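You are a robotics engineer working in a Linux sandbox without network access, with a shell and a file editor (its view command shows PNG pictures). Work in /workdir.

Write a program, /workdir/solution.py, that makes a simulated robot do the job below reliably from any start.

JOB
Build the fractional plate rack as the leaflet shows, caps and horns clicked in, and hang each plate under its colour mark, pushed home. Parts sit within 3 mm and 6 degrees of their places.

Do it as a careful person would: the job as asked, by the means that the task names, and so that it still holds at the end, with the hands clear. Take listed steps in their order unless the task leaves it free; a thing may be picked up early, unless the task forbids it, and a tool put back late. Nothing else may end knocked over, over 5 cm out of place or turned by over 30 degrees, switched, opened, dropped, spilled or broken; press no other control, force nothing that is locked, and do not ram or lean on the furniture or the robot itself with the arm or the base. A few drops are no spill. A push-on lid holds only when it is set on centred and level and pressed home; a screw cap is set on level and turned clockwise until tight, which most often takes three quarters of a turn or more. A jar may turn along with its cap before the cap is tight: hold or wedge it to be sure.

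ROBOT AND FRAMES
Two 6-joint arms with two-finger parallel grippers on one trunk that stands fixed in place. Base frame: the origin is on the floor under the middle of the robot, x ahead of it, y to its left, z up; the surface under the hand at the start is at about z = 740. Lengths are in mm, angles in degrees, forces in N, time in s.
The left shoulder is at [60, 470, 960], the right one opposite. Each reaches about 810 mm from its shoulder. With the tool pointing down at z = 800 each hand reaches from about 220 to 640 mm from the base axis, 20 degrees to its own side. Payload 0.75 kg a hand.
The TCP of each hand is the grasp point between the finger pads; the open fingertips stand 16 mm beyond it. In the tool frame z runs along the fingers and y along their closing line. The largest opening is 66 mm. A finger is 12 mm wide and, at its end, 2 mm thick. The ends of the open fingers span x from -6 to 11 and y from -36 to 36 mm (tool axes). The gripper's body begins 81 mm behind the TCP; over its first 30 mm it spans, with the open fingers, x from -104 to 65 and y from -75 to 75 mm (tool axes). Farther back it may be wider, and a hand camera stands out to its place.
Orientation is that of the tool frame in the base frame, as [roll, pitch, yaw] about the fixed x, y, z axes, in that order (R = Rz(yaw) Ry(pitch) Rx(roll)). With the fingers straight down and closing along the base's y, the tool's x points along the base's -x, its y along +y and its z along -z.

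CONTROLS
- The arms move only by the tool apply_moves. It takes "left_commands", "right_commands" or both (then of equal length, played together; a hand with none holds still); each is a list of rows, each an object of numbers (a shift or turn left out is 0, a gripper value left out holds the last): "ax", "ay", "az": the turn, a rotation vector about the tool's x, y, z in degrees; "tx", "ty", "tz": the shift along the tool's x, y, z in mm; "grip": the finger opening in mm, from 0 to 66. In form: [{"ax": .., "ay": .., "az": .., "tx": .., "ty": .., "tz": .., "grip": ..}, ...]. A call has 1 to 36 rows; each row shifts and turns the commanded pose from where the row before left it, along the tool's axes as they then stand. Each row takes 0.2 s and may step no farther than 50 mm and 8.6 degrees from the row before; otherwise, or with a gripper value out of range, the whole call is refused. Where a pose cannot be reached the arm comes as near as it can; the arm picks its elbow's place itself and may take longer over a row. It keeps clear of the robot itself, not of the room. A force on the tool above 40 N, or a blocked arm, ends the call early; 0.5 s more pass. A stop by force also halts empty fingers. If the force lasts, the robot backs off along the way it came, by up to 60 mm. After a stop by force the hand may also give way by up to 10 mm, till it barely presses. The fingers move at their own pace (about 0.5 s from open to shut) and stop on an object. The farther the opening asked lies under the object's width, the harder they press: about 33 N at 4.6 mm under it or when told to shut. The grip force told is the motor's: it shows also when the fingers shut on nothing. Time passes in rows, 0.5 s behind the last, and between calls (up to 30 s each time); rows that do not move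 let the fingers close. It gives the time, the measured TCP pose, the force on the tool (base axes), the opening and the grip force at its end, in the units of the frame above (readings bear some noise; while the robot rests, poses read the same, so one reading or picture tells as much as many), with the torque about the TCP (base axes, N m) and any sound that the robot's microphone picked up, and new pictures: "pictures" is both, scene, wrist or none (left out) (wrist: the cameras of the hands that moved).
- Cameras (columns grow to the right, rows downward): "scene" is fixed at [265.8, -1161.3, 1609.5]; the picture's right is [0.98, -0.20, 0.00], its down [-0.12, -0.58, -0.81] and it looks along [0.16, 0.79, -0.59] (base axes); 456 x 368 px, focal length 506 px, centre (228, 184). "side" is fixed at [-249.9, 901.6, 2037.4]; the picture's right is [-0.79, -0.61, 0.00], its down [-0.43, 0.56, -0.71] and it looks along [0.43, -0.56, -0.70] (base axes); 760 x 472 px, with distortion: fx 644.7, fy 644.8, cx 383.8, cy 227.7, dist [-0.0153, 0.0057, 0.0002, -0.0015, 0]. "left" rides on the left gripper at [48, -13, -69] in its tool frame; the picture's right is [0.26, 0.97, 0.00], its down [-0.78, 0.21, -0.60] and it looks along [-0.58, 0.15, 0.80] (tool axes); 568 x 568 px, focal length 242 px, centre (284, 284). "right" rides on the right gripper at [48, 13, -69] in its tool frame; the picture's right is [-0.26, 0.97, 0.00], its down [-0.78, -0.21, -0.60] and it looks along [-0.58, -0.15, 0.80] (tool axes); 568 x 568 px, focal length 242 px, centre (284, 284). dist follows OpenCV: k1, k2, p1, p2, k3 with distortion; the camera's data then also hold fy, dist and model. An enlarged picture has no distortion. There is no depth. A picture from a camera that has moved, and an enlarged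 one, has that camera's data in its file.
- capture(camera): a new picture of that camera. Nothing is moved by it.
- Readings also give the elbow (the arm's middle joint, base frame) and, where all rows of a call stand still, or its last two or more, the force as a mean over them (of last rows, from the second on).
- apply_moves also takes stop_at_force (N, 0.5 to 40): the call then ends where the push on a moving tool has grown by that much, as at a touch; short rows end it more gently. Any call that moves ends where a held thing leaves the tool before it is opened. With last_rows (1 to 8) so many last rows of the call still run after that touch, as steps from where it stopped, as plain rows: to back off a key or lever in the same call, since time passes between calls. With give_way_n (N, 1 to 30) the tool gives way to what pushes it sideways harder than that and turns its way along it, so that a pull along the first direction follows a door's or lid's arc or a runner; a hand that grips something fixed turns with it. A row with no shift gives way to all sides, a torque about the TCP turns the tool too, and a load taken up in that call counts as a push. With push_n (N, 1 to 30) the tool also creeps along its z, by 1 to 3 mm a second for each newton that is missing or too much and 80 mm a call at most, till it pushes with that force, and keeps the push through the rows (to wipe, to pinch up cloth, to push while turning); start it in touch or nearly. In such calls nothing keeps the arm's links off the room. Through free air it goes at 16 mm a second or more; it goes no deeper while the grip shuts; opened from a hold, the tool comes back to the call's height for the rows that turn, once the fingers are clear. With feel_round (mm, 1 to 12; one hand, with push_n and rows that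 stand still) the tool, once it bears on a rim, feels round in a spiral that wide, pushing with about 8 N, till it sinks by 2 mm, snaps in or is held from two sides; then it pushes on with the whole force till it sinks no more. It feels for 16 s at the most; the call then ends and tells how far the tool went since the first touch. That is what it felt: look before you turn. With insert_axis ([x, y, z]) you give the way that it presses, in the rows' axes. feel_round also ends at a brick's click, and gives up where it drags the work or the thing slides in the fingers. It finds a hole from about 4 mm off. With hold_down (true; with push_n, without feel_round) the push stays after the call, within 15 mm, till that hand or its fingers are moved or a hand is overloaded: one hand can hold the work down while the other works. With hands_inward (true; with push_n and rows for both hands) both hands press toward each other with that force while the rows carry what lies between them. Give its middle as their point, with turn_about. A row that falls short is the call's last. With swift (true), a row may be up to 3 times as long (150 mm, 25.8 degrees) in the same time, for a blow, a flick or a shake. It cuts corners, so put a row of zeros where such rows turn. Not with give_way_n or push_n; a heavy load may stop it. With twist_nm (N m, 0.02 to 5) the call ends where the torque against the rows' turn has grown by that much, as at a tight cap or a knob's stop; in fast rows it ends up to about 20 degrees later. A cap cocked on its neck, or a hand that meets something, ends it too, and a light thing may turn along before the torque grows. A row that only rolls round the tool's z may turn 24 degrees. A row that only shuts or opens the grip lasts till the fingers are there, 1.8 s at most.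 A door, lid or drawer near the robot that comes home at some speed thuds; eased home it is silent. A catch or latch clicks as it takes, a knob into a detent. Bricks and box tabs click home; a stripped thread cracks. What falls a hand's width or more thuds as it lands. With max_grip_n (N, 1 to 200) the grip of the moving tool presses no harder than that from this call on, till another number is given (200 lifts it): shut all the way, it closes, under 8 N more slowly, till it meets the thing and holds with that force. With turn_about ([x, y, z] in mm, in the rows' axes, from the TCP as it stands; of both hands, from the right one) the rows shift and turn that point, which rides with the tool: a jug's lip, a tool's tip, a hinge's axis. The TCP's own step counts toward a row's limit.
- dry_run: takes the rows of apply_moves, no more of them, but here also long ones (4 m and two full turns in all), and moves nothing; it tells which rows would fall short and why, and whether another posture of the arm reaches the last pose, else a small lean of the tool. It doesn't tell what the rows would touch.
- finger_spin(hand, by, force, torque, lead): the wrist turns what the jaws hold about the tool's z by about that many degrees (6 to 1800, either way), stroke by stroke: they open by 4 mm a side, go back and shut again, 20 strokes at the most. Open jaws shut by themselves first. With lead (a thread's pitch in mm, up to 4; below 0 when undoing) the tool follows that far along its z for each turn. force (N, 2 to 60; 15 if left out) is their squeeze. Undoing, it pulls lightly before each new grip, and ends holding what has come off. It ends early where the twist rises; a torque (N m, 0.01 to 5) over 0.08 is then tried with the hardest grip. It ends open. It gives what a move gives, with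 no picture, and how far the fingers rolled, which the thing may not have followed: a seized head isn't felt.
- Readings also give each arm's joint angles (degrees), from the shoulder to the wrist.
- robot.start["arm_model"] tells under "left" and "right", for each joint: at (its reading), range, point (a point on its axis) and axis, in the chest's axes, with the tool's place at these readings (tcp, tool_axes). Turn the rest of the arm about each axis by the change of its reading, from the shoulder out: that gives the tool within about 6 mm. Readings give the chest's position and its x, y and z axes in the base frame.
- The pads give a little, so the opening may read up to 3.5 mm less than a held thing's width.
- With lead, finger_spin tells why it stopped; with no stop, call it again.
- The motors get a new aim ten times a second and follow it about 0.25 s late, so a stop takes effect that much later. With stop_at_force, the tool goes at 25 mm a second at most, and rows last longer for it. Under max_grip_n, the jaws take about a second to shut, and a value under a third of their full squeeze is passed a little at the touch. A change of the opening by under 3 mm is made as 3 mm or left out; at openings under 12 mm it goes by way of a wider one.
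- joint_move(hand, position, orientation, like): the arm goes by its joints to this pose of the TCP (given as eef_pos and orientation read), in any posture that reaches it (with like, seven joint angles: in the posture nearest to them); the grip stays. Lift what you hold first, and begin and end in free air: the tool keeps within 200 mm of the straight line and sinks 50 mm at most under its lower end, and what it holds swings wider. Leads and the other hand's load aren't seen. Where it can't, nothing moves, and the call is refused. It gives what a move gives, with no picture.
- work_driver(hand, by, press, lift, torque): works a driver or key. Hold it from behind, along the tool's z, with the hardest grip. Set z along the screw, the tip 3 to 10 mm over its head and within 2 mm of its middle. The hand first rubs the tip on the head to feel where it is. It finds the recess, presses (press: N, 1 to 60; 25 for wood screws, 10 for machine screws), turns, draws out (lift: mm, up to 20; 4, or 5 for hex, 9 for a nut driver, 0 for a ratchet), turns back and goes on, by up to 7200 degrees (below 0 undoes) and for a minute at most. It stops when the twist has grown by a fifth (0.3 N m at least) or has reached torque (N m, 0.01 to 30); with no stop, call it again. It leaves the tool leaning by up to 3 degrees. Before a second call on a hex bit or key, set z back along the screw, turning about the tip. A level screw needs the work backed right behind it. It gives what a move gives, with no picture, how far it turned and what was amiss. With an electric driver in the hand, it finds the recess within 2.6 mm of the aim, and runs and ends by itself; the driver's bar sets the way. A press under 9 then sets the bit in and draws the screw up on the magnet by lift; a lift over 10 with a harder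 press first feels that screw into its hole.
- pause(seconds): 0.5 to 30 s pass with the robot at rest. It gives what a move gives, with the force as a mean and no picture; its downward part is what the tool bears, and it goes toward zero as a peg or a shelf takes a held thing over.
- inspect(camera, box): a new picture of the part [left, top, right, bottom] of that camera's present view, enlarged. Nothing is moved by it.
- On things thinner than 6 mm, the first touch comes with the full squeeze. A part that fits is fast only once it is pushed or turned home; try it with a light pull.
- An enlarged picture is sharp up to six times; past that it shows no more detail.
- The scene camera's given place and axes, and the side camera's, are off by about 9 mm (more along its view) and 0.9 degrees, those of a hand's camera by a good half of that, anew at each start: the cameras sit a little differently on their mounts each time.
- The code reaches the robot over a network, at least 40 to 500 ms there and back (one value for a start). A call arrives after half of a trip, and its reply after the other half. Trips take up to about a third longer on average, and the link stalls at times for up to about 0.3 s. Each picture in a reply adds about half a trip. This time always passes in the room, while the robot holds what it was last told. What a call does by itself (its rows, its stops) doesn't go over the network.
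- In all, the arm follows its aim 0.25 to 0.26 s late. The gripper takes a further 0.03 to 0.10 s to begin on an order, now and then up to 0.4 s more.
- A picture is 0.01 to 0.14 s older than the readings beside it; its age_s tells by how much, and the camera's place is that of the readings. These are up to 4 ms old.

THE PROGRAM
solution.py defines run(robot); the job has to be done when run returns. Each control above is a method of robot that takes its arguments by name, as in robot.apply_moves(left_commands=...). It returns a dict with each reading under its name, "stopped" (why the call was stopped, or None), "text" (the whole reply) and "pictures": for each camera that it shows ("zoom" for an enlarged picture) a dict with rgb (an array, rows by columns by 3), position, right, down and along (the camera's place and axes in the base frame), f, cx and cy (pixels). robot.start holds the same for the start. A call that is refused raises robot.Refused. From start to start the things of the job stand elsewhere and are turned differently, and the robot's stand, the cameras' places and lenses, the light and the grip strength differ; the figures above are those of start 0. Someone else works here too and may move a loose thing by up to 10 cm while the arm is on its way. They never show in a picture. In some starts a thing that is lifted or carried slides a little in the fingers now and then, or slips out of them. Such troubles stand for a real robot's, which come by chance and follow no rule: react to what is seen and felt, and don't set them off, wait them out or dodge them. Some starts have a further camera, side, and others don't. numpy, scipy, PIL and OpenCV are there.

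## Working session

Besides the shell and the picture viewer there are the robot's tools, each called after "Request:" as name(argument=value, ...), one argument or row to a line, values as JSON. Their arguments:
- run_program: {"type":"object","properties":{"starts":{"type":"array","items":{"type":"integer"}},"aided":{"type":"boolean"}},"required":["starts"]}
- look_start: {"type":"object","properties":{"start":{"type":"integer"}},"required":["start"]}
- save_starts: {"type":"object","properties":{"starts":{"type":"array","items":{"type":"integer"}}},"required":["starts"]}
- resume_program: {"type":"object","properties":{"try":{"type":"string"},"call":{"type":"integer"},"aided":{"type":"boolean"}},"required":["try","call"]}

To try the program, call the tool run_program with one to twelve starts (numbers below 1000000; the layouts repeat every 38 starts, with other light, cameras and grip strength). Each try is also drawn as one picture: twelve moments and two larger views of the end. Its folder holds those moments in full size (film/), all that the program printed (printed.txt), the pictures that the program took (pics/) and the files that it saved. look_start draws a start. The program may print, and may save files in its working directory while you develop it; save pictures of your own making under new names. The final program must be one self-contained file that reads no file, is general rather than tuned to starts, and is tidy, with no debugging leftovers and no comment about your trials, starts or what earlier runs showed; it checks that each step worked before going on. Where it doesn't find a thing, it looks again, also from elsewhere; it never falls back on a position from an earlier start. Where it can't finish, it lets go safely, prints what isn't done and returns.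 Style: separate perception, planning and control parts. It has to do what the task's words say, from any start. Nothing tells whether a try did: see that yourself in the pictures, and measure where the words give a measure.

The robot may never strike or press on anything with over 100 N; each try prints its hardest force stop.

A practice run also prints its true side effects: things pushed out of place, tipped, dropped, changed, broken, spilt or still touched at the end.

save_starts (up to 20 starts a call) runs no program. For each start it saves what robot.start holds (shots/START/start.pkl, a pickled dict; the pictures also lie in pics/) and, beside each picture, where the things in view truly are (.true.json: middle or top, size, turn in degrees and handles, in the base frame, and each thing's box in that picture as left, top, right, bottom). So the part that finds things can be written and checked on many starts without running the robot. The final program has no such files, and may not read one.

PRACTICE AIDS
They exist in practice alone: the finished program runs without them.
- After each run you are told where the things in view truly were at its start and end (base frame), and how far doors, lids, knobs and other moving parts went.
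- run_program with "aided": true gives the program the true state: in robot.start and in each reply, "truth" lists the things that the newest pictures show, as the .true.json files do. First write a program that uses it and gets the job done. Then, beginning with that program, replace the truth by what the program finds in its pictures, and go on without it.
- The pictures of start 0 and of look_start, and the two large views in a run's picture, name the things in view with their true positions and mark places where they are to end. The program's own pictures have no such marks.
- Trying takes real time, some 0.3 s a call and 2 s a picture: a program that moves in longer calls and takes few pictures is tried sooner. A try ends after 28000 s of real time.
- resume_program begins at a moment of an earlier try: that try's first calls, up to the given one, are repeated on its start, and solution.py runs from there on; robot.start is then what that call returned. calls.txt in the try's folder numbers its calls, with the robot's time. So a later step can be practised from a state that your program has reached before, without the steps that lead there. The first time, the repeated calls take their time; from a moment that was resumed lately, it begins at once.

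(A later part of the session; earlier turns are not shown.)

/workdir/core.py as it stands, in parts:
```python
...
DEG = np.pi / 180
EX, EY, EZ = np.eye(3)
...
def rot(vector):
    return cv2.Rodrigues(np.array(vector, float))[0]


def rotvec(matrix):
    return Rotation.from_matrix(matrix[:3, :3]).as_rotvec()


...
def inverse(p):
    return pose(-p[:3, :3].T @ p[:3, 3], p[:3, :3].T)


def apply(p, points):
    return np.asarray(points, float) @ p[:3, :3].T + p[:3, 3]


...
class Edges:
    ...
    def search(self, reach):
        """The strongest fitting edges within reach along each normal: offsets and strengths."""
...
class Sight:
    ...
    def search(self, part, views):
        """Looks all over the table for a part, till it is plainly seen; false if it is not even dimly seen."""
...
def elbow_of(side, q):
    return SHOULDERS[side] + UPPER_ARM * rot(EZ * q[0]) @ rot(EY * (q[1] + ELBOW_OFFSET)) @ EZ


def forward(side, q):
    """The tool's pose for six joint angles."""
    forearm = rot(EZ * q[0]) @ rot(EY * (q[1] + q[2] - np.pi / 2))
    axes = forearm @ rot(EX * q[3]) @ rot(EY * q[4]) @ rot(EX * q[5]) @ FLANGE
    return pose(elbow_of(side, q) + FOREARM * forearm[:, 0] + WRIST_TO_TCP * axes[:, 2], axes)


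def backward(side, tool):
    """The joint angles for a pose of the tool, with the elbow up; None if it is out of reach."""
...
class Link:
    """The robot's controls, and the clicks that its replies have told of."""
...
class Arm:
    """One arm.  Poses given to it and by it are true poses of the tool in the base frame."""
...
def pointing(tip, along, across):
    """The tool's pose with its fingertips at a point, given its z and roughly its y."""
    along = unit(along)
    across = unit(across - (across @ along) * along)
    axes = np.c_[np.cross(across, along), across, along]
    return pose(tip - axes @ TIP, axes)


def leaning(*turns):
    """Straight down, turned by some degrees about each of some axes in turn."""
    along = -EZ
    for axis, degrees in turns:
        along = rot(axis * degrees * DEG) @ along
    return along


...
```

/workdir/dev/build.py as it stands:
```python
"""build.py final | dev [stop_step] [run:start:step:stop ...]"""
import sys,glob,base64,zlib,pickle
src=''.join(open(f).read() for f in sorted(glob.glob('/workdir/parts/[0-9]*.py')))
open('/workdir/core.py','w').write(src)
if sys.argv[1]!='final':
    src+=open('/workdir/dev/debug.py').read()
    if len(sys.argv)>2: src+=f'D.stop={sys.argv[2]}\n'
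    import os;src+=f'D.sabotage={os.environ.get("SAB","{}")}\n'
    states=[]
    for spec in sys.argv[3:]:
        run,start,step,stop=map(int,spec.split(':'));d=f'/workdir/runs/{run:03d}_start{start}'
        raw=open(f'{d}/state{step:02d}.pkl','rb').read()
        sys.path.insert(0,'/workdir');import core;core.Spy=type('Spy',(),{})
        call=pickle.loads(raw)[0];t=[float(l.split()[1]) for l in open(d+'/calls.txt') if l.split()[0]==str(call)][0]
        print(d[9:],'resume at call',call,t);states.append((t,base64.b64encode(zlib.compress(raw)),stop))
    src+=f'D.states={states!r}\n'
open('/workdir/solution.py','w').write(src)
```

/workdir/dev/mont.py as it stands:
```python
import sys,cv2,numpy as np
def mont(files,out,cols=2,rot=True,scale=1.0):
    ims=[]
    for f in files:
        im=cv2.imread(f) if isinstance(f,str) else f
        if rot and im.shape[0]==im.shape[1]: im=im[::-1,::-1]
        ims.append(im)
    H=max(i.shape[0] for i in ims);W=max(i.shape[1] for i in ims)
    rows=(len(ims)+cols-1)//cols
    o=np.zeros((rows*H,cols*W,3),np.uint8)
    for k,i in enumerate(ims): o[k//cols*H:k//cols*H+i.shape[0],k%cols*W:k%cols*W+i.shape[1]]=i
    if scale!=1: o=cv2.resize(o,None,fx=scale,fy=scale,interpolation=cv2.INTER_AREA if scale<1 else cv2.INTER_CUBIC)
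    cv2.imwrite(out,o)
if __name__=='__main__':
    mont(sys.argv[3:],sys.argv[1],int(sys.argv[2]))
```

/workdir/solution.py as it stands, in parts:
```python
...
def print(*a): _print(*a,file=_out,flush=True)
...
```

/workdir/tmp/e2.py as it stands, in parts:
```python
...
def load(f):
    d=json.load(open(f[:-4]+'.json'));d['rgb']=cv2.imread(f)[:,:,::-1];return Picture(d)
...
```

```bash
cd /workdir && for s in 0 3; do echo "== $s"; dev/lg 35 0 2000 $s | grep -vE ' (meas|move|touch|guesses|bear|push|grip|rack) ' | cut -c1-200 | head -70; done
```

```text
== 0
3 eye left [np.float64(0.79), np.float64(0.79), np.float64(0.79), np.float64(0.79), np.float64(0.79), np.float64(0.79), np.float64(0.79), np.float64(0.79), np.float64(0.79)] [3. -1.5 -3.1 -0.1 -0. 0.2
6 eye right [np.float64(0.89), np.float64(0.88), np.float64(0.88), np.float64(0.88), np.float64(0.89), np.float64(0.88), np.float64(0.89), np.float64(0.89), np.float64(0.88)] [-2.8 -1.9 0.7 -0.1 0. 0.
10 kit (array([490.4, -117.9, 740.]), array([0. , 0. , -0.1]))
14 search for panel [([105, 0, 56], -90.0, 90)]
14 search panel True
18 search for cap [([-36, -232, 7], -42.0, 0), ([177, -211, 7], -62.0, 0)]
20 search cap True
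20 search for cap [([-36, -232, 7], -42.0, 0), ([177, -211, 7], -62.0, 0)]
22 search cap True
22 === STEP 0 the panel
22 grasp panel 1.7 right w12 q[25 55 49 26 61 -74] z[0.1 0.5 -0.9] q[31 35 85 31 44 -79] z[0.1 0.5 -0.9]
29 TEXT stopped in row 5 (right hand): the held thing left the tool; the commanded pose is now the measured one
the panel: the panel has slipped from the fingers
36 grasp panel 1.9 right w12 q[26 56 47 27 62 -74] z[0.1 0.5 -0.9] q[31 35 85 32 45 -79] z[0.1 0.5 -0.9]
43 carry 2.7 right w12 q[32 36 84 32 46 -79] z[0.1 0.5 -0.9]
58 === STEP 1 the left cap
58 grasp cap 4.2 right w30.2 q[4 50 80 26 83 -147] z[-0.5 0.4 -0.8] q[42 57 45 34 56 -63] z[0. 0.6 -0.8]
66 carry 2.5 right w30.2 q[42 57 45 34 56 -63] z[-0. 0.6 -0.8]
79 TEXT heard: snap
85 === STEP 2 the right cap
85 grasp cap 4.7 right w30.2 q[15 64 43 -4 64 -103] z[0.2 0. -1.] q[28 25 94 -13 56 -56] z[0.2 -0.1 -1.]
93 carry 1.9 right w30.2 q[28 25 94 -13 56 -57] z[0.2 -0.1 -1.]
105 TEXT heard: snap
110 === STEP 3 the horn under the white mark
110 grasp horn 3.2 right w47.4 q[14 39 90 -12 33 22] z[0.3 -0. -0.9] q[36 26 104 -23 36 52] z[0.3 -0. -0.9]
116 ### DROP horn row 1 of 5
the horn under the white mark: the right arm has met something
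125 search for horn []
127 search horn True
127 grasp horn 3.2 right w47.4 q[-10 38 92 21 34 -26] z[0.3 0.2 -0.9] q[36 26 105 -23 36 53] z[0.3 -0. -0.9]
129 TEXT heard: thud
the horn under the white mark: the right arm has met something
135 search for horn []
139 search horn True
139 grasp horn 3.5 right w47.4 q[0 36 96 18 30 -13] z[0.3 0.2 -0.9] q[37 25 106 -24 36 54] z[0.3 -0. -0.9]
the horn under the white mark: the right arm has met something
147 search for horn []
149 search horn True
149 grasp horn 3.3 right w47.4 q[-1 47 76 28 41 -17] z[0.3 0.3 -0.9] q[37 25 106 -24 36 54] z[0.3 -0. -0.9]
156 carry 3.0 right w47.4 q[37 25 106 -24 35 54] z[0.3 0. -0.9]
170 TEXT heard: snap
178 === STEP 4 the horn under the orange mark
178 grasp horn 3.3 right w47.4 q[4 41 88 35 38 -13] z[0.3 0.4 -0.9] q[58 51 61 -33 57 73] z[0.5 0. -0.9]
the horn under the orange mark: the horn is no longer where it was
188 search for horn []
198 search horn True
198 grasp horn 17.6 right w47.4 q[26 56 50 -4 84 -109] z[-0.1 -0.1 -1.] q[48 57 45 6 73 -135] z[-0. 0.2 -1.]
the horn under the orange mark: the horn is no longer where it was
207 search for horn []
209 search horn True
209 grasp horn 13.5 right w47.4 q[24 59 48 -5 83 -110] z[-0.1 -0.1 -1.] q[48 57 44 6 73 -135] z[-0. 0.2 -1.]
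the horn under the orange mark: the right arm has met something
222 carry 9.8 right w47.4 q[48 57 44 6 73 -135] z[0. 0.2 -1.]
the horn under the orange mark: the right arm has met something
226 carry 12.1 right w47.4 q[48 57 44 6 73 -135] z[0. 0.2 -1.]
242 TEXT heard: snap
252 === STEP 5 the horn under the teal mark
252 grasp horn 4.3 right w47.4 q[20 57 53 37 79 -46] z[-0.3 0.6 -0.8]
the horn under the teal mark: the horn is no longer where it was
261 search for horn []
271 search horn True
271 grasp horn 4.7 right w47.4 q[38 67 39 -16 46 45] z[0.5 0.2 -0.9]
the horn under the teal mark: the horn is no longer where it was
280 search for horn []
290 search horn True
290 grasp horn 3.3 right w47.4 q[32 56 51 23 63 6] z[-0. 0.4 -0.9] q[51 34 94 -40 39 -101] z[0.5 -0. -0.9]
the horn under the teal mark: the horn is no longer where it was
299 search for horn []
309 search horn True
the horn under the teal mark: the horn is out of reach
== 3
3 eye left [np.float64(0.81), np.float64(0.56), np.float64(0.81), np.float64(0.81), np.float64(0.81), np.float64(0.81), np.float64(0.81), np.float64(0.81), np.float64(0.82)] [-6.4 1.7 0.3 -0.1 -0.1 0.
6 eye right [np.float64(0.88), np.float64(0.88), np.float64(0.89), np.float64(0.88), np.float64(0.88), np.float64(0.89), np.float64(0.88), np.float64(0.89), np.float64(0.88)] [-1.7 0.2 1.2 -0. -0. 0.1
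10 kit (array([491.3, -71.8, 740.]), array([0. , 0. , -0.2]))
14 search for panel [([105, 0, 56], -90.0, 90)]
14 search panel True
18 search for cap [([-246, -275, 7], -81.0, 0), ([-137, -125, 7], -163.0, 0)]
20 search cap True
20 search for cap [([-246, -275, 7], -81.0, 0), ([-137, -125, 7], -163.0, 0)]
22 search cap True
22 === STEP 0 the panel
22 grasp panel 4.5 right w12 q[28 58 43 28 59 -68] z[0.2 0.5 -0.9] q[33 40 77 34 48 -74] z[0.1 0.5 -0.9]
30 carry 5.0 right w12 q[34 40 77 33 48 -73] z[0.1 0.5 -0.9]
45 === STEP 1 the left cap
45 grasp cap 8.1 right w30.2 q[57 29 132 -107 32 -34] z[0.6 0.1 -0.8] q[44 65 30 32 57 126] z[0.1 0.6 -0.8]
46 TEXT right hand out of reach, approached as far as the arm can: row 20 (row 20: the arm would meet the robot's body; short by 12.0 mm and 1.0 degrees)
the left cap: the right arm has met something
53 grasp cap 9.9 right w30.2 q[57 29 132 -108 32 -31] z[0.6 0.1 -0.8] q[45 64 31 32 56 126] z[0.1 0.6 -0.8]
54 TEXT right hand out of reach, approached as far as the arm can: row 20 (row 20: the arm would meet the robot's body; short by 11.0 mm and 1.0 degrees)
the left cap: the right arm has met something
61 grasp cap 11.1 right w30.2 q[54 32 125 -23 62 -22] z[0. -0.6 -0.8] q[45 64 31 32 56 126] z[0.1 0.6 -0.8]
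64 TEXT right hand out of reach, approached as far as the arm can: row 2 (row 2: the arm would meet the robot's body; short by 10.0 mm and 0.0 degrees)
the left cap: the right arm has met something
71 grasp cap 11.4 right w30.2 q[58 30 129 -95 35 137] z[0.7 0. -0.8] q[46 62 35 26 50 -50] z[0.2 0.6 -0.8]
78 carry 8.4 right w30.2 q[47 61 36 27 49 -50] z[0.2 0.6 -0.7]
92 TEXT heard: snap
98 === STEP 2 the right cap
98 grasp cap 0.7 right w30.2 q[32 13 143 6 30 -70] z[-0.1 -0. -1.] q[27 38 71 5 78 -64] z[-0.1 0. -1.]
104 ### DROP cap row 1 of 5
107 TEXT stopped in row 3 (right hand): the force on the tool passed its limit at 58 N (the readings are from after the stop); the commanded pose is now the measured one
the right cap: the right arm has met something
113 grasp cap 1.2 right w30.2 q[29 13 145 7 29 109] z[-0.1 -0. -1.] q[29 31 83 0 64 -59] z[0.1 -0. -1.]
120 carry 0.8 right w30.2 q[29 31 83 0 64 -59] z[0.1 -0. -1.]
132 TEXT heard: snap
137 === STEP 3 the horn under the white mark
137 grasp horn 3.0 right w47.4 q[9 37 93 -3 32 14] z[0.3 -0. -0.9] q[40 30 98 -17 41 55] z[0.3 -0. -0.9]
144 carry 3.0 right w47.4 q[40 30 98 -18 41 55] z[0.3 0. -0.9]
158 TEXT heard: snap
166 === STEP 4 the horn under the orange mark
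166 grasp horn 0.0 right w47.4 q[-1 50 65 3 67 -1] z[0. 0. -1.]
172 ### DROP horn row 1 of 5
the horn under the orange mark: the right arm has met something
181 grasp horn 0.1 right w47.4 q[8 53 62 25 66 -1] z[0. 0.3 -0.9]
the horn under the orange mark: the right arm has met something
189 grasp horn 0.7 right w47.4 q[18 43 81 -7 39 25] z[0.3 -0. -0.9]
199 grasp horn 3.3 left w47.4 q[-39 27 90 -72 57 -66] z[-0.2 -0.8 -0.5]
207 carry 1.5 left w47.4 q[-63 48 77 62 56 -97] z[0.8 0.1 -0.6]
221 TEXT heard: snap
231 === STEP 5 the horn under the teal mark
231 grasp horn 2.6 right w47.4 q[-12 42 89 48 46 -33] z[0.3 0.4 -0.8] q[52 40 81 -32 47 74] z[0.5 0. -0.9]
the horn under the teal mark: the horn is no longer where it was
240 search for horn []
250 search horn False
256 search for horn []
264 search horn True
264 grasp horn 4.7 right w47.4 q[-32 21 126 -21 40 77] z[-0.2 -0.2 -1.] q[44 42 74 3 52 44] z[0.2 0.2 -1.]
the horn under the teal mark: the horn is no longer where it was
273 search for horn []
283 search horn True
the horn under the teal mark: the horn is out of reach
289 search for horn []
299 search horn True
the horn under the teal mark: the horn is out of reach
305 search for horn []
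315 search horn True
the horn under the teal mark: the horn is out of reach
321 search for horn []
331 search horn True
the horn under the teal mark: the horn is out of reach
337 search for horn []
347 search horn True
```

```bash
cd /workdir && dev/lg 35 45 70 3 | cut -c1-200; grep -rh "robot's body" runs/0[23]*/log.txt | wc -l; grep -rl "robot's body" runs/0[23]*/log.txt; cat dev/g.py | head -30; ls tmp | head -50
```

```text
45 guesses 153@0.3,12 155@0.0,13 150@-0.1,14 -56@-1.4,38 -47@-1.7,55
45 meas panel q0.75/626 d[0. 0.5 -4.2 0.1 0.1 0.1] at [0. 0.5 12.8] r[0.1 0.1 0.1] err [-0.9 -0.6 0.8] yaw -90.0 tilt 90 
45 === STEP 1 the left cap
45 grasp cap 8.1 right w30.2 q[57 29 132 -107 32 -34] z[0.6 0.1 -0.8] q[44 65 30 32 57 126] z[0.1 0.6 -0.8]
46 TEXT right hand out of reach, approached as far as the arm can: row 20 (row 20: the arm would meet the robot's body; short by 12.0 mm and 1.0 degrees)
the left cap: the right arm has met something
49 rack q0.70 sure 1.1 d[-0.1 0.2 0. 0. 0. -0.1] at [0. 0. 0.] [0. 0. 0.] 
53 meas cap q0.82/62 d[-0.3 -0.8 0.4 0.8 -0.2 0.1] at [-138.3 -125.7 11.4] r[1.1 -0.5 107.] err [-1.3 -0.6 0.9] yaw -163.0 tilt 0 
53 grasp cap 9.9 right w30.2 q[57 29 132 -108 32 -31] z[0.6 0.1 -0.8] q[45 64 31 32 56 126] z[0.1 0.6 -0.8]
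54 TEXT right hand out of reach, approached as far as the arm can: row 20 (row 20: the arm would meet the robot's body; short by 11.0 mm and 1.0 degrees)
the left cap: the right arm has met something
57 rack q0.70 sure 0.9 d[-0. 0.2 0. 0. 0. -0.1] at [0. 0. 0.] [0. 0. 0.] 
61 meas cap q0.82/62 d[-0.1 -0.2 0.1 0.7 -0.6 0.1] at [-138.4 -125.9 11.5] r[1. -1.7 107.1] err [-1.4 -0.8 1.] yaw -163.0 tilt 0 
61 grasp cap 11.1 right w30.2 q[54 32 125 -23 62 -22] z[0. -0.6 -0.8] q[45 64 31 32 56 126] z[0.1 0.6 -0.8]
62 r move 319 err [3.2 1.2 1.1 0.5 -0.9 -0.2] F[1.3 1.1 3.] g47.9
63 meas cap q0.73/65 d[-0.2 -3. 0.4 -0.1 0.1 0.] at [-247.6 -279. 11.8] r[-0. 0.2 8.8] err [-1.6 -4. 1.3] yaw -81.0 tilt 0 
64 TEXT right hand out of reach, approached as far as the arm can: row 2 (row 2: the arm would meet the robot's body; short by 10.0 mm and 0.0 degrees)
the left cap: the right arm has met something
67 bear right q0.49/84 [-0.1 0. -0.2 0. 0. -0.] BAD
67 bear right q0.50/85 [-0.1 -0.4 -0.5 0.1 -0. -0.] BAD
67 rack q0.72 sure 1.2 d[-0.3 0. 0. 0. 0. -0.] at [0. 0. 0.] [0. 0. 0.] 
10
runs/027_start105/log.txt
runs/032_start10/log.txt
runs/035_start3/log.txt
import sys,pickle;sys.path.insert(0,'/workdir');sys.path.insert(0,'/workdir/dev')
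from core import *
from mont import mont
np.set_printoptions(precision=2,suppress=True,linewidth=200)
def tcp_of(s,h): return pose(s[h+'_eef_pos'],Rotation.from_euler('xyz',s[h+'_orientation'],degrees=True).as_matrix())
def nominal_eye(h):
    d=pickle.load(open('/workdir/shots/0/start.pkl','rb'));return inverse(tcp_of(d,h))@given_camera(d['pictures'][h])
def bright(rgb,gam=.7): return np.ascontiguousarray((255*(rgb[:,:,::-1]/255.)**gam).astype(np.uint8))
def wire(im,pic,cam,bodies,col=(0,255,0)):
    for b in bodies:
        for s in b.solids:
            if isinstance(s,Hull):
                for a,d in zip(s.start,s.span):
                    P=apply(b.pose,[a,a+d])
                    if (apply(inverse(cam),P)[:,2]<20).any(): continue
                    p=(pic.project(cam,P)-.5)*16;cv2.line(im,tuple(p[0].astype(int).tolist()),tuple(p[1].astype(int).tolist()),col,1,cv2.LINE_AA,4)
            else:
                P=apply(b.pose,s.outline(apply(inverse(b.pose),cam[:3,3]),2)[0])
                for p in pic.project(cam,P[apply(inverse(cam),P)[:,2]>20]): cv2.circle(im,(int((p[0]-.5)*16),int((p[1]-.5)*16)),10,col,-1,cv2.LINE_AA,4)
    return im
def overlay(e,gam=.7):
    im=bright(e.picture.rgb,gam);a=e.agreement()
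    for p,k in zip(e.pixels,a): cv2.circle(im,(int((p[0]-.5)*16),int((p[1]-.5)*16)),16,(0,255,0) if k>.4 else (0,0,255),-1,cv2.LINE_AA,4)
    return im
def loadpic(f):
    r=pickle.load(open(f,'rb'));d=list(r['pictures'].values())[0];return r,Picture(d),given_camera(d)
def _ss(s,d): s.__dict__.update(d);s.shades=cv2.GaussianBlur(shade(s.rgb),(0,0),0.8)
Picture.__setstate__=_ss
import core as _core
_core.Spy=type('Spy',(),{})
a.png
b.png
ba.pkl
e.py
e1.py
e2.py
e3.py
e4.py
e5.py
err.pkl
hv.py
hv2.py
id.py
id2.py
id3.py
id4.py
k.py
m.png
n1.jpg
n1.py
n2.py
n3.py
n4.py
n5.py
n6.py
o2
p.py
p1.txt
p2.txt
r0.txt
r1.py
r1.txt
r2.py
r3.py
```

```bash
cd /workdir && ./py dev/build.py final && cat core.py > solution.py && cat >> solution.py <<'EOF'

def run(robot):
    import pickle
    rng=np.random.default_rng(1);out=[]
    link=Link(robot);arm=Arm(link,'right');T0=forward('right',arm.q)
    robot.joint_move(hand='left',position=[330,450,1010],orientation=[180,0,180])
    while len(out)<1200:
        along=leaning((EY,rng.uniform(-75,50)),(EX,rng.uniform(-65,65)))
        wrist=np.array([rng.uniform(120,300),rng.uniform(-480,20),rng.uniform(850,1100)])
        T=pointing(wrist+216*along,along,rot(along*rng.uniform(0,6.3))@np.cross(along,EX+1e-3*EZ))
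        q=backward('right',T)
        if q is None or T[2,3]<748: continue
        waist,shoulder,elbow,roll,pitch,spin=q/DEG
        if not (abs(waist)<100 and 24<elbow<155 and abs(roll)<140 and 14<pitch<110 and abs(spin)<160): continue
        if wrist[0]<170 and wrist[2]<1130-1.4*wrist[0]: continue
        s=inverse(T0)@T
        row=dict(zip(('tx','ty','tz','ax','ay','az'),np.r_[s[:3,3],rotvec(s)/DEG].tolist()))
        try: t=robot.dry_run(right_commands=[row])['text']
        except robot.Refused as e: t='REF '+str(e)
        out.append((T,q,t))
    pickle.dump(out,open('body.pkl','wb'))
    print(len(out))
EOF
```

```text
(no output)
```

Request:
run_program(
  starts=[3],
  aided=true,
)

```text
start 3: the program ran to its end; ended at 462 s after 1201 calls; force stops 0; side effects: none; picture: runs/036_start3/film.png
truly, at the start (base frame, mm): plywood back panel middle [595.0, -70.0, 796.0], turned -90.0 degrees; rubber bumper middle [415.0, -462.0, 779.0], turned -90.0 degrees; orange eighth-kilo plate middle [415.0, 193.0, 788.0], turned -90.0 degrees; orange eighth-kilo plate middle [487.0, 193.0, 788.0], turned -90.0 degrees; orange eighth-kilo plate middle [451.0, 313.0, 788.0], turned -90.0 degrees; orange eighth-kilo plate middle [523.0, 313.0, 788.0], turned -90.0 degrees; rubber bumper middle [451.0, -462.0, 779.0], turned -90.0 degrees; teal quarter-kilo plate middle [451.0, 192.0, 792.0], turned -90.0 degrees; teal quarter-kilo plate middle [559.0, 192.0, 792.0], turned -90.0 degrees; teal quarter-kilo plate middle [415.0, 312.0, 792.0], turned -90.0 degrees; teal quarter-kilo plate middle [559.0, 312.0, 792.0], turned -90.0 degrees; rubber bumper middle [487.0, -462.0, 779.0], turned -90.0 degrees; white half-kilo plate middle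 [523.0, 192.0, 796.0], turned -90.0 degrees; white half-kilo plate middle [487.0, 312.0, 796.0], turned -90.0 degrees; channel cap middle [244.0, -345.0, 747.0], turned -81.0 degrees; channel cap middle [353.0, -195.0, 747.0], turned -163.0 degrees
truly, at the end (base frame, mm): plywood back panel middle [595.0, -70.0, 796.0], turned -90.0 degrees; rubber bumper middle [415.0, -462.0, 779.0], turned -90.0 degrees; orange eighth-kilo plate middle [415.0, 193.0, 788.0], turned -90.0 degrees; orange eighth-kilo plate middle [487.0, 193.0, 788.0], turned -90.0 degrees; orange eighth-kilo plate middle [451.0, 313.0, 788.0], turned -90.0 degrees; orange eighth-kilo plate middle [523.0, 313.0, 788.0], turned -90.0 degrees; rubber bumper middle [451.0, -462.0, 779.0], turned -90.0 degrees; teal quarter-kilo plate middle [451.0, 192.0, 792.0], turned -90.0 degrees; teal quarter-kilo plate middle [559.0, 192.0, 792.0], turned -90.0 degrees; teal quarter-kilo plate middle [415.0, 312.0, 792.0], turned -90.0 degrees; teal quarter-kilo plate middle [559.0, 312.0, 792.0], turned -90.0 degrees; rubber bumper middle [487.0, -462.0, 779.0], turned -90.0 degrees; white half-kilo plate middle [523.0, 192.0, 796.0], turned -90.0 degrees; white half-kilo plate middle [487.0, 312.0, 796.0], turned -90.0 degrees; channel cap middle [244.0, -345.0, 747.0], turned -81.0 degrees; channel cap middle [353.0, -195.0, 747.0], turned -163.0 degrees
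1200
```

```bash
cd /workdir && ls runs/036_start3 && cat > tmp/body.py <<'EOF'
from g import *
import re,collections
out=pickle.load(open('runs/036_start3/body.pkl','rb'))
c=collections.Counter(re.sub(r'[-\d.]+','#',t)[:160] for _,_,t in out)
for k,v in c.most_common(8): print(v,k)
EOF
./py tmp/body.py
```

```text
body.pkl
calls.txt
film
film.png
pics
printed.txt
solution.py
739 every row is in reach
193 right hand would fall short: row # (row #: joint # at its end (# is at the shoulder); short by # mm and # degrees; another posture of the arm reaches the last p
182 right hand would fall short: row # (row #: the arm would meet the robot's body; short by # mm and # degrees; no clear posture reaches the last pose from here)
46 right hand would fall short: row # (row #: the arm would meet the robot's body; short by # mm and # degrees; no clear posture reaches the last pose from here; i
26 right hand would fall short: row # (row #: joint # at its end (# is at the shoulder); short by # mm and # degrees; no clear posture reaches the last pose from h
12 right hand would fall short: row # (row #: the arm can't take that pose from this posture; short by # mm and # degrees; another posture of the arm reaches the l
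2 right hand would fall short: row # (row #: the arm can't take that pose from this posture; short by # mm and # degrees; no clear posture reaches the last pose f
```

```bash
cd /workdir && cat > tmp/body.py <<'EOF'
from g import *
import re,collections
from scipy.optimize import minimize
out=pickle.load(open('runs/036_start3/body.pkl','rb'))
R=[]
for T,q,t in out:
    if 'every row' in t: R.append((T,q,0))
    elif 'body' in t: R.append((T,q,float(re.search(r'short by ([\d.]+)',t).group(1))))
W=np.array([T[:3,3]-200*T[:3,2] for T,_,_ in R]);S=np.array([s for *_,s in R]);TT=np.array([T for T,_,_ in R])
rule=(W[:,0]<210)&(W[:,2]<1190-1.4*W[:,0])
print('bad not ruled',((S>0)&~rule).sum(),'ok ruled',((S==0)&rule).sum(),'bad',(S>0).sum(),'ok',(S==0).sum())
for T,w,s in list(zip(TT[(S>0)&~rule],W[(S>0)&~rule],S[(S>0)&~rule]))[:25]: print(w.round(),T[:3,3].round(),T[:3,2],T[:3,0],s)
im=np.full((700,1500,3),255,np.uint8)
for w,T,s in zip(W,TT,S):
    c=(0,0,255) if s>0 else (0,160,0)
    cv2.circle(im,(int((w[0]-100)*2),int((1130-w[2])*2)),3,c,-1)
    cv2.circle(im,(int(500+(w[0]-100)*2),int(60-w[1]*1.2)),3,c,-1)
    cv2.circle(im,(int(1000+(T[0,3])*1),int((1050-T[2,3])*2)),3,c,-1)
cv2.imwrite('tmp/a.png',im)
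print(collections.Counter(re.search(r'joint \d',t).group(0) for _,_,t in out if 'joint' in t and 'its end' in t))
EOF
./py tmp/body.py
```

```text
bad not ruled 166 ok ruled 46 bad 228 ok 739
[ 215. -343.  892.] [  73. -275.  769.] [-0.71  0.34 -0.61] [ 0.69  0.49 -0.53] 139.0
[ 270. -397.  941.] [ 173. -543.  845.] [-0.48 -0.73 -0.48] [-0.36 -0.33  0.87] 93.0
[ 265. -306.  988.] [ 155. -257.  828.] [-0.55  0.25 -0.8 ] [ 0.27 -0.85 -0.45] 13.0
[ 191. -269. 1015.] [ 149. -415.  885.] [-0.21 -0.73 -0.65] [-0.94 -0.02  0.33] 17.0
[ 210. -327.  949.] [ 199. -242.  768.] [-0.06  0.42 -0.9 ] [0.94 0.34 0.1 ] 35.0
[ 273. -454.  944.] [ 130. -467.  805.] [-0.72 -0.07 -0.69] [-0.64  0.44  0.62] 115.0
[268. -67. 896.] [ 205. -209.  770.] [-0.31 -0.71 -0.63] [-0.66  0.64 -0.4 ] 21.0
[190.  17. 953.] [243.  77. 770.] [ 0.27  0.3  -0.92] [-0.3  -0.88 -0.37] 27.0
[ 286. -429.  944.] [ 168. -300.  846.] [-0.59  0.64 -0.49] [-0.78 -0.61  0.13] 29.0
[ 191. -241.  968.] [  74. -159.  828.] [-0.59  0.41 -0.7 ] [0.57 0.82 0.  ] 64.0
[ 264. -297.  985.] [ 210. -305.  792.] [-0.27 -0.04 -0.96] [-0.66 -0.72  0.21] 12.0
[ 247. -369.  936.] [ 154. -433.  771.] [-0.46 -0.32 -0.83] [-0.67 -0.49  0.56] 126.0
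[ 296. -473.  960.] [ 196. -383.  812.] [-0.5   0.45 -0.74] [-0.19 -0.89 -0.42] 39.0
[175. -46. 953.] [193.  33. 770.] [ 0.09  0.39 -0.91] [ 0.59 -0.76 -0.27] 65.0
[ 203. -243. 1021.] [ 158. -223.  827.] [-0.23  0.1  -0.97] [ 0.09 -0.99 -0.12] 23.0
[ 287. -300.  954.] [ 170. -243.  801.] [-0.58  0.28 -0.76] [-0.56 -0.82  0.12] 37.0
[250.  19. 904.] [111.  77. 773.] [-0.7   0.29 -0.66] [-0.57  0.34  0.75] 105.0
[208. -10. 899.] [ 181. -176.  790.] [-0.14 -0.83 -0.54] [ 0.64 -0.49  0.59] 47.0
[ 230.   20. 1010.] [114.  86. 861.] [-0.58  0.33 -0.75] [-0.63 -0.76  0.15] 4.0
[ 235. -368.  967.] [ 255. -417.  774.] [ 0.1  -0.25 -0.96] [0.99 0.01 0.1 ] 10.0
[ 254. -454.  979.] [ 149. -594.  883.] [-0.53 -0.7  -0.48] [-0.6   0.71 -0.38] 13.0
[ 216. -208.  886.] [  86. -118.  764.] [-0.65  0.45 -0.61] [-0.56 -0.83 -0.01] 126.0
[ 255.  -62. 1002.] [ 138. -128.  854.] [-0.59 -0.33 -0.74] [-0.15  0.94 -0.3 ] 18.0
[ 190. -134. 1003.] [  89. -124.  831.] [-0.51  0.05 -0.86] [ 0.22 -0.96 -0.18] 52.0
[ 189. -139. 1000.] [ 115. -216.  832.] [-0.37 -0.38 -0.84] [-0.54  0.83 -0.14] 54.0
Counter({'joint 6': 211, 'joint 4': 7, 'joint 5': 1})
```

```bash
cd /workdir && cat >> tmp/body.py <<'EOF'
print('---')
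# hand points in tool frame with radii
def spheres(T,q):
    el=elbow_of('right',q);w=T[:3,3]-200*T[:3,2]
    P=[(0,0,z) for z in (10,-40,-95,-150,-200)]+[(0,75,-92),(0,-75,-92),(-100,0,-110),(50,13,-80),(0,36,10),(0,-36,10)]
    return np.r_[apply(T,np.array(P,float)),[w+0.3*(el-w)]]
SP=np.array([spheres(T,q) for T,q,_ in R]);bad=S>0
def gap(p):
    X,Z,X2,Z2,r=p[:5];rad=p[5:]
    d=np.stack([SP[...,0]-X,SP[...,2]-Z],-1);g=np.linalg.norm(np.maximum(d,0),axis=-1)+np.minimum(d.max(-1),0)
    d=np.stack([np.hypot(SP[...,0]-X2,SP[...,1]+470)-r,SP[...,2]-Z2],-1);h=np.linalg.norm(np.maximum(d,0),axis=-1)+np.minimum(d.max(-1),0)
    return (np.minimum(g,h)-rad)
def loss(p):
    g=gap(p).min(1);return np.logaddexp(0,np.where(bad,g,-g)/4).sum()+1e-4*((p[5:]-30)**2).sum()
best=None
for k in range(6):
    rng=np.random.default_rng(k)
    r=minimize(loss,np.r_[150,880,60,950,100,np.full(SP.shape[1],30)]+rng.normal(0,15,5+SP.shape[1]),method='Powell',options=dict(maxiter=20))
    g=gap(r.x).min(1);print(r.fun.round(),r.x.round(),'miss',(bad&(g>0)).sum(),'false',(~bad&(g<0)).sum())
    if best is None or r.fun<best.fun: best=r
g=gap(best.x).min(1)
for k in np.nonzero((bad&(g>8))|(~bad&(g<-8)))[0][:25]: print(W[k].round(),TT[k,:3,3].round(),TT[k,:3,0],S[k],g[k].round(),gap(best.x)[k].argmin())
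EOF
./py tmp/body.py | sed -n '/---/,$p'
```

```text
---
35.0 [155. 803.  74. 890.  67.  26.  71.  30.  30.  30.  28.  24.  43.  22.  32.  32.  30.] miss 4 false 4
42.0 [145. 799.  81. 884.  59.  41.  30.  30.  30.  30.  45.  27.  53.  46.  40.  38.  30.] miss 9 false 5
43.0 [148. 804.  68. 888.  71.  36.  30.  30.  30.  30.  41.  27.  50.  42.  35.  33.  30.] miss 8 false 6
34.0 [156. 806.  73. 893.  69.  21.  67.  30.  30.  30.  26.  23.  41.  37.  29.  29.  30.] miss 5 false 3
43.0 [138. 791.  85. 880.  48.  53.  30.  30.  30.  30.  54.  30.  61.  56.  48.  45.  30.] miss 6 false 5
56.0 [146. 802. -11. 877. 140.  34.  30.  30.  30.  30.  42.  28.  50.  46.  37.  35.  30.] miss 12 false 7
[ 299. -280.  866.] [ 193. -140.  771.] [-0.79 -0.2   0.59] 0.0 -9.0 1
```

View /workdir/start0/pics/000_side.png

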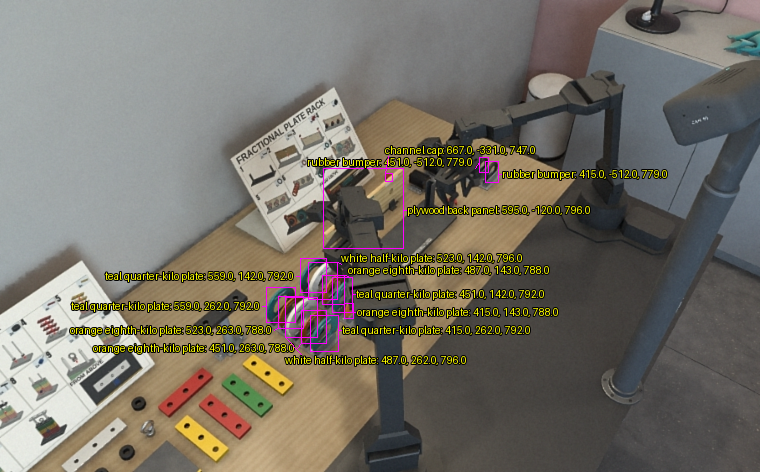

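```bash
cd /workdir && cat dev/reach.py dev/plan.py dev/ed.py && cat parts/10_geometry.py | sed -n 1,110p
```

```text
from plan import *
rng=np.random.default_rng(1)
def trial(s,n):
    w=setup(s);pl=w.planner;job=Job(w);out=[]
    caps=[p for p in w.scene.parts if p.kind=='cap']
    todo=([(w.scene.panel,job.steps[0])] if abs(w.scene.panel.pose[0,3]-595)>3 else [])+[(c,job.steps[2]) for c in caps if c.position[0]>560 or c.position[0]<280]
    for part,st in todo:
        if part.kind=='cap': w.scene.panel.pose=job.steps[0].seat
        res=[];t0=time.time()
        for k in range(n):
            for a in w.arms.values():
                a.calibration=Calibration(a.side);e=a.calibration.errors
                if k: e.mean=rng.normal(size=24)*np.sqrt(np.diag(e.covariance))
            try: p,t=pl.picking([part],st.place);res.append(f'{t.cost:.1f}{t.arm.side[0]}{t.grasp.width:.0f}')
            except Trouble: res.append('NONE')
        print(s,part.kind,part.position.round(),(rotvec(part.pose)/DEG).round(),*res,f'{(time.time()-t0)/n:.1f}s',flush=True)
if __name__=='__main__':
    for s in sys.argv[2:]: trial(int(s),int(sys.argv[1]))
from g import *
from y0 import Y0
import time,json,glob,os
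class R: pass
def setup(s):
    r=R();r.start=pickle.load(open(f'/workdir/shots/{s}/start.pkl','rb'));w=Worker(r)
    sc=Scene(pose([490,Y0[s],740]));T={}
    for f in glob.glob(f'/workdir/shots/{s}/**/*.true.json',recursive=True):
        j=json.load(open(f))
        for t in (j if isinstance(j,list) else j.get('things',j)): T[(t['name'],tuple(round(x) for x in t['centre']))]=t
    for t in T.values():
        if 'cap' in t['name']: sc.parts.append(Part('cap',on_table(*t['centre'][:2],t['yaw']*DEG,11)))
        if 'panel' in t['name'] and t['tilt']==90: sc.parts[0].pose=on_table(*t['centre'][:2],(t['yaw']+90)*DEG,t['centre'][2]-790)
    LF=pickle.load(open('/workdir/dev/leaflets.pkl','rb'))[s];sc.bystanders.append(Body('leaflet',leaflet_solids(),LF[0]));sc.panel.pose=LF[1]
    w.scene=w.sight.scene=sc;w.planner=Planner(sc,w.arms)
    for a in w.arms.values(): a.q=w.rest_posture(a)
    return w
def qs(arm,T): return ','.join(str(int(round(v))) for v in arm.calibration.joints(T)[2:]/DEG)+'z'+','.join(f'{v:.1f}' for v in T[:3,2])
def show(t):
    if t.arm is None: return 'NONE'
    return f'{t.cost:.1f} {t.arm.side[0]} w{t.grasp.width:.0f} '+' '.join(qs(t.arm,T) for T in t.tools)
def hold(part,t):
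    a=t.arm;a.q=a.calibration.joints(t.tools[0]);a.opening=t.grasp.width;part.pose=t.tools[0]@inverse((t.grasp.shut or t.grasp).tool)@t.grasp.tool@inverse(t.tools[0])@part.pose;a.take(part,t.grasp.shut or t.grasp);return a
def dry(s,upto=19,verbose=True):
    w=setup(s);pl=w.planner;job=Job(w);out=[]
    for k,st in enumerate(job.steps[:upto]):
        t0=time.time();free=[p for p in w.scene.parts if p.kind==st.kind and not p.built]
        try: part,t=pl.picking(free,st.place)
        except Trouble as e: print(' ',s,k,'NONE',e,[(p.position.round(),(rotvec(p.pose)/DEG).round()) for p in free],flush=True);st.part=free[0];free[0].pose=st.seat;free[0].built=True;continue
        txt=show(t);a=hold(part,t);t=pl.placing(a,st.place)
        if not t.arm:
            try:
                if st.kind!='cap':
                  for _ in range(2):
                    T,t=pl.handover(a,a.twin,st.place);txt+=' HANDOVER '+qs(a,T)+f' {T[:3,3].round()} > '+show(t);a.held=None;part.pose=T@a.hold
                    a=hold(part,t);t=pl.placing(a,st.place)
                    if t.arm: break
                else:
                    p,t=pl.stopover(part,st.place,partial(pl.placing,a));txt+=f' STOPOVER {p.pose[:3,3]} '+show(t);part.pose=p.pose;t=pl.transfer(part,[place_of(part),st.place])
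                txt+=' > '+show(t)
            except Trouble as e: txt+=' NONE '+str(e);t=NO_TRANSFER
        a.held=None
        st.part=part
        if t.arm and st.kind=='horn':
            a=t.arm;a.opening=47;a.q=a.calibration.joints(shifted(t.tools[-1],[-15,0,0]));part.pose=shifted(st.seat,[-15,0,0])
            c,p=min((pl.press(b,b.pose,touches(e,-EZ,70),-15*EZ,a) for b,e in st.spots().items()),key=lambda x:x[0])
            txt+=' BRACE '+(f'{c:.1f} {(apply(p[1],TIP)-w.scene.base.position).round()} {qs(*p)} gap{arms_gap(p[0],[p[0].calibration.joints(p[1])],a,a.q,True):.0f}' if p else 'NONE')
        part.pose=st.seat;part.built=True
        if st.kind in RINGS and (st.free>44 or st.kind=="white"):
            c,p=pl.press(part,part.pose,touches_along_horn(st.on_horn(st.free-st.ring.thickness/2)),28*EX);txt+=' PRESS '+(f'{c:.1f} {p[0].side[0]} {qs(*p)}' if p else 'NONE')
        if verbose or 'NONE' in txt or 'OVER' in txt: print(' ',s,k,st.kind,txt,f'{time.time()-t0:.0f}s',flush=True)
if __name__=='__main__':
    for s in sys.argv[1:]: print('start',s,Y0[int(s)]);dry(int(s),int(os.environ.get('UPTO',19)))
def sub(f,a,b,n=1):
    f='/workdir/'+f;s=open(f).read();assert a in s,(f,a);open(f,'w').write(s.replace(a,b) if n==0 else s.replace(a,b,n))
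def between(f,a,b,new):
    f='/workdir/'+f;s=open(f).read();i=s.index(a);j=s.index(b,i) if b else len(s);open(f,'w').write(s[:i]+new+s[j:])
"""Builds the fractional plate rack and hangs the plates on it.

Parts of this file: geometry, models of the kit and the gripper, perception, the arms' model,
control, planning, and the job itself.  Lengths are in mm, angles in radians unless named so.
"""
import re
from collections import Counter, namedtuple
from contextlib import contextmanager, suppress
from functools import partial
from itertools import product

import cv2
import numpy as np
from scipy.linalg import block_diag
from scipy.spatial import ConvexHull
from scipy.spatial.transform import Rotation

DEG = np.pi / 180
EX, EY, EZ = np.eye(3)


# ======================================================================================
# Geometry: rigid poses (4 x 4 matrices) and simple solids
# ======================================================================================

def unit(v):
    v = np.asarray(v, float)
    return v / np.maximum(np.linalg.norm(v, axis=-1, keepdims=True), 1e-12)


def rot(vector):
    return cv2.Rodrigues(np.array(vector, float))[0]


def rotvec(matrix):
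    return Rotation.from_matrix(matrix[:3, :3]).as_rotvec()


def pose(position=(0, 0, 0), rotation=np.eye(3)):
    out = np.eye(4)
    out[:3, :3], out[:3, 3] = rotation, position
    return out


def inverse(p):
    return pose(-p[:3, :3].T @ p[:3, 3], p[:3, :3].T)


def apply(p, points):
    return np.asarray(points, float) @ p[:3, :3].T + p[:3, 3]


def shifted(p, shift):
    return pose(shift) @ p


def backed(tool, distance):
    return shifted(tool, -distance * tool[:3, 2])


def motion(twist, centre):
    """The rigid motion that turns by twist[3:] about centre and shifts by twist[:3]."""
    turn = rot(twist[3:])
    return pose(centre + twist[:3] - turn @ centre, turn)


def difference(goal, now):
    """The shift and the turn, in the outer axes, that take one pose to another."""
    return np.r_[goal[:3, 3] - now[:3, 3], rotvec(goal[:3, :3] @ now[:3, :3].T)]


def moved(p, twist):
    return motion(np.asarray(twist, float), p[:3, 3]) @ p


def spread(shift, turn_deg, axes=np.eye(3)):
    """Covariance of a pose from standard deviations along and about the given axes."""
    frame = np.kron(np.eye(2), axes)
    sigma = np.r_[np.broadcast_to(shift, 3), np.broadcast_to(turn_deg, 3) * DEG]
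    return frame @ np.diag(sigma ** 2) @ frame.T


def pose_slopes(function, at, step=1e-5):
    """How the pose that a function gives shifts and turns with each of its arguments."""
    here = function(at)
    return np.array([difference(function(at + nudge), here) / step for nudge in step * np.eye(len(at))]).T


def sigmas(shift, turn_deg):
    return np.r_[[shift] * 3, [turn_deg * DEG] * 3]


def cube(middle, size):
    """The middles of a cube's faces."""
    return middle + np.r_[np.eye(3), -np.eye(3)] * size / 2


def thinned(points, pitch):
    return points[np.unique(np.round(points / pitch), axis=0, return_index=True)[1]]


class Belief:
    """A mean with its covariance."""

    def __init__(self, mean, sigma):
        self.mean, self.covariance = np.array(mean, float), np.diag(np.square(sigma))

    def fade(self, part, kept, sigma):
        """Lets a part drift back toward a mean of zero and a spread of sigma."""
        scale = np.ones(len(self.mean))
```

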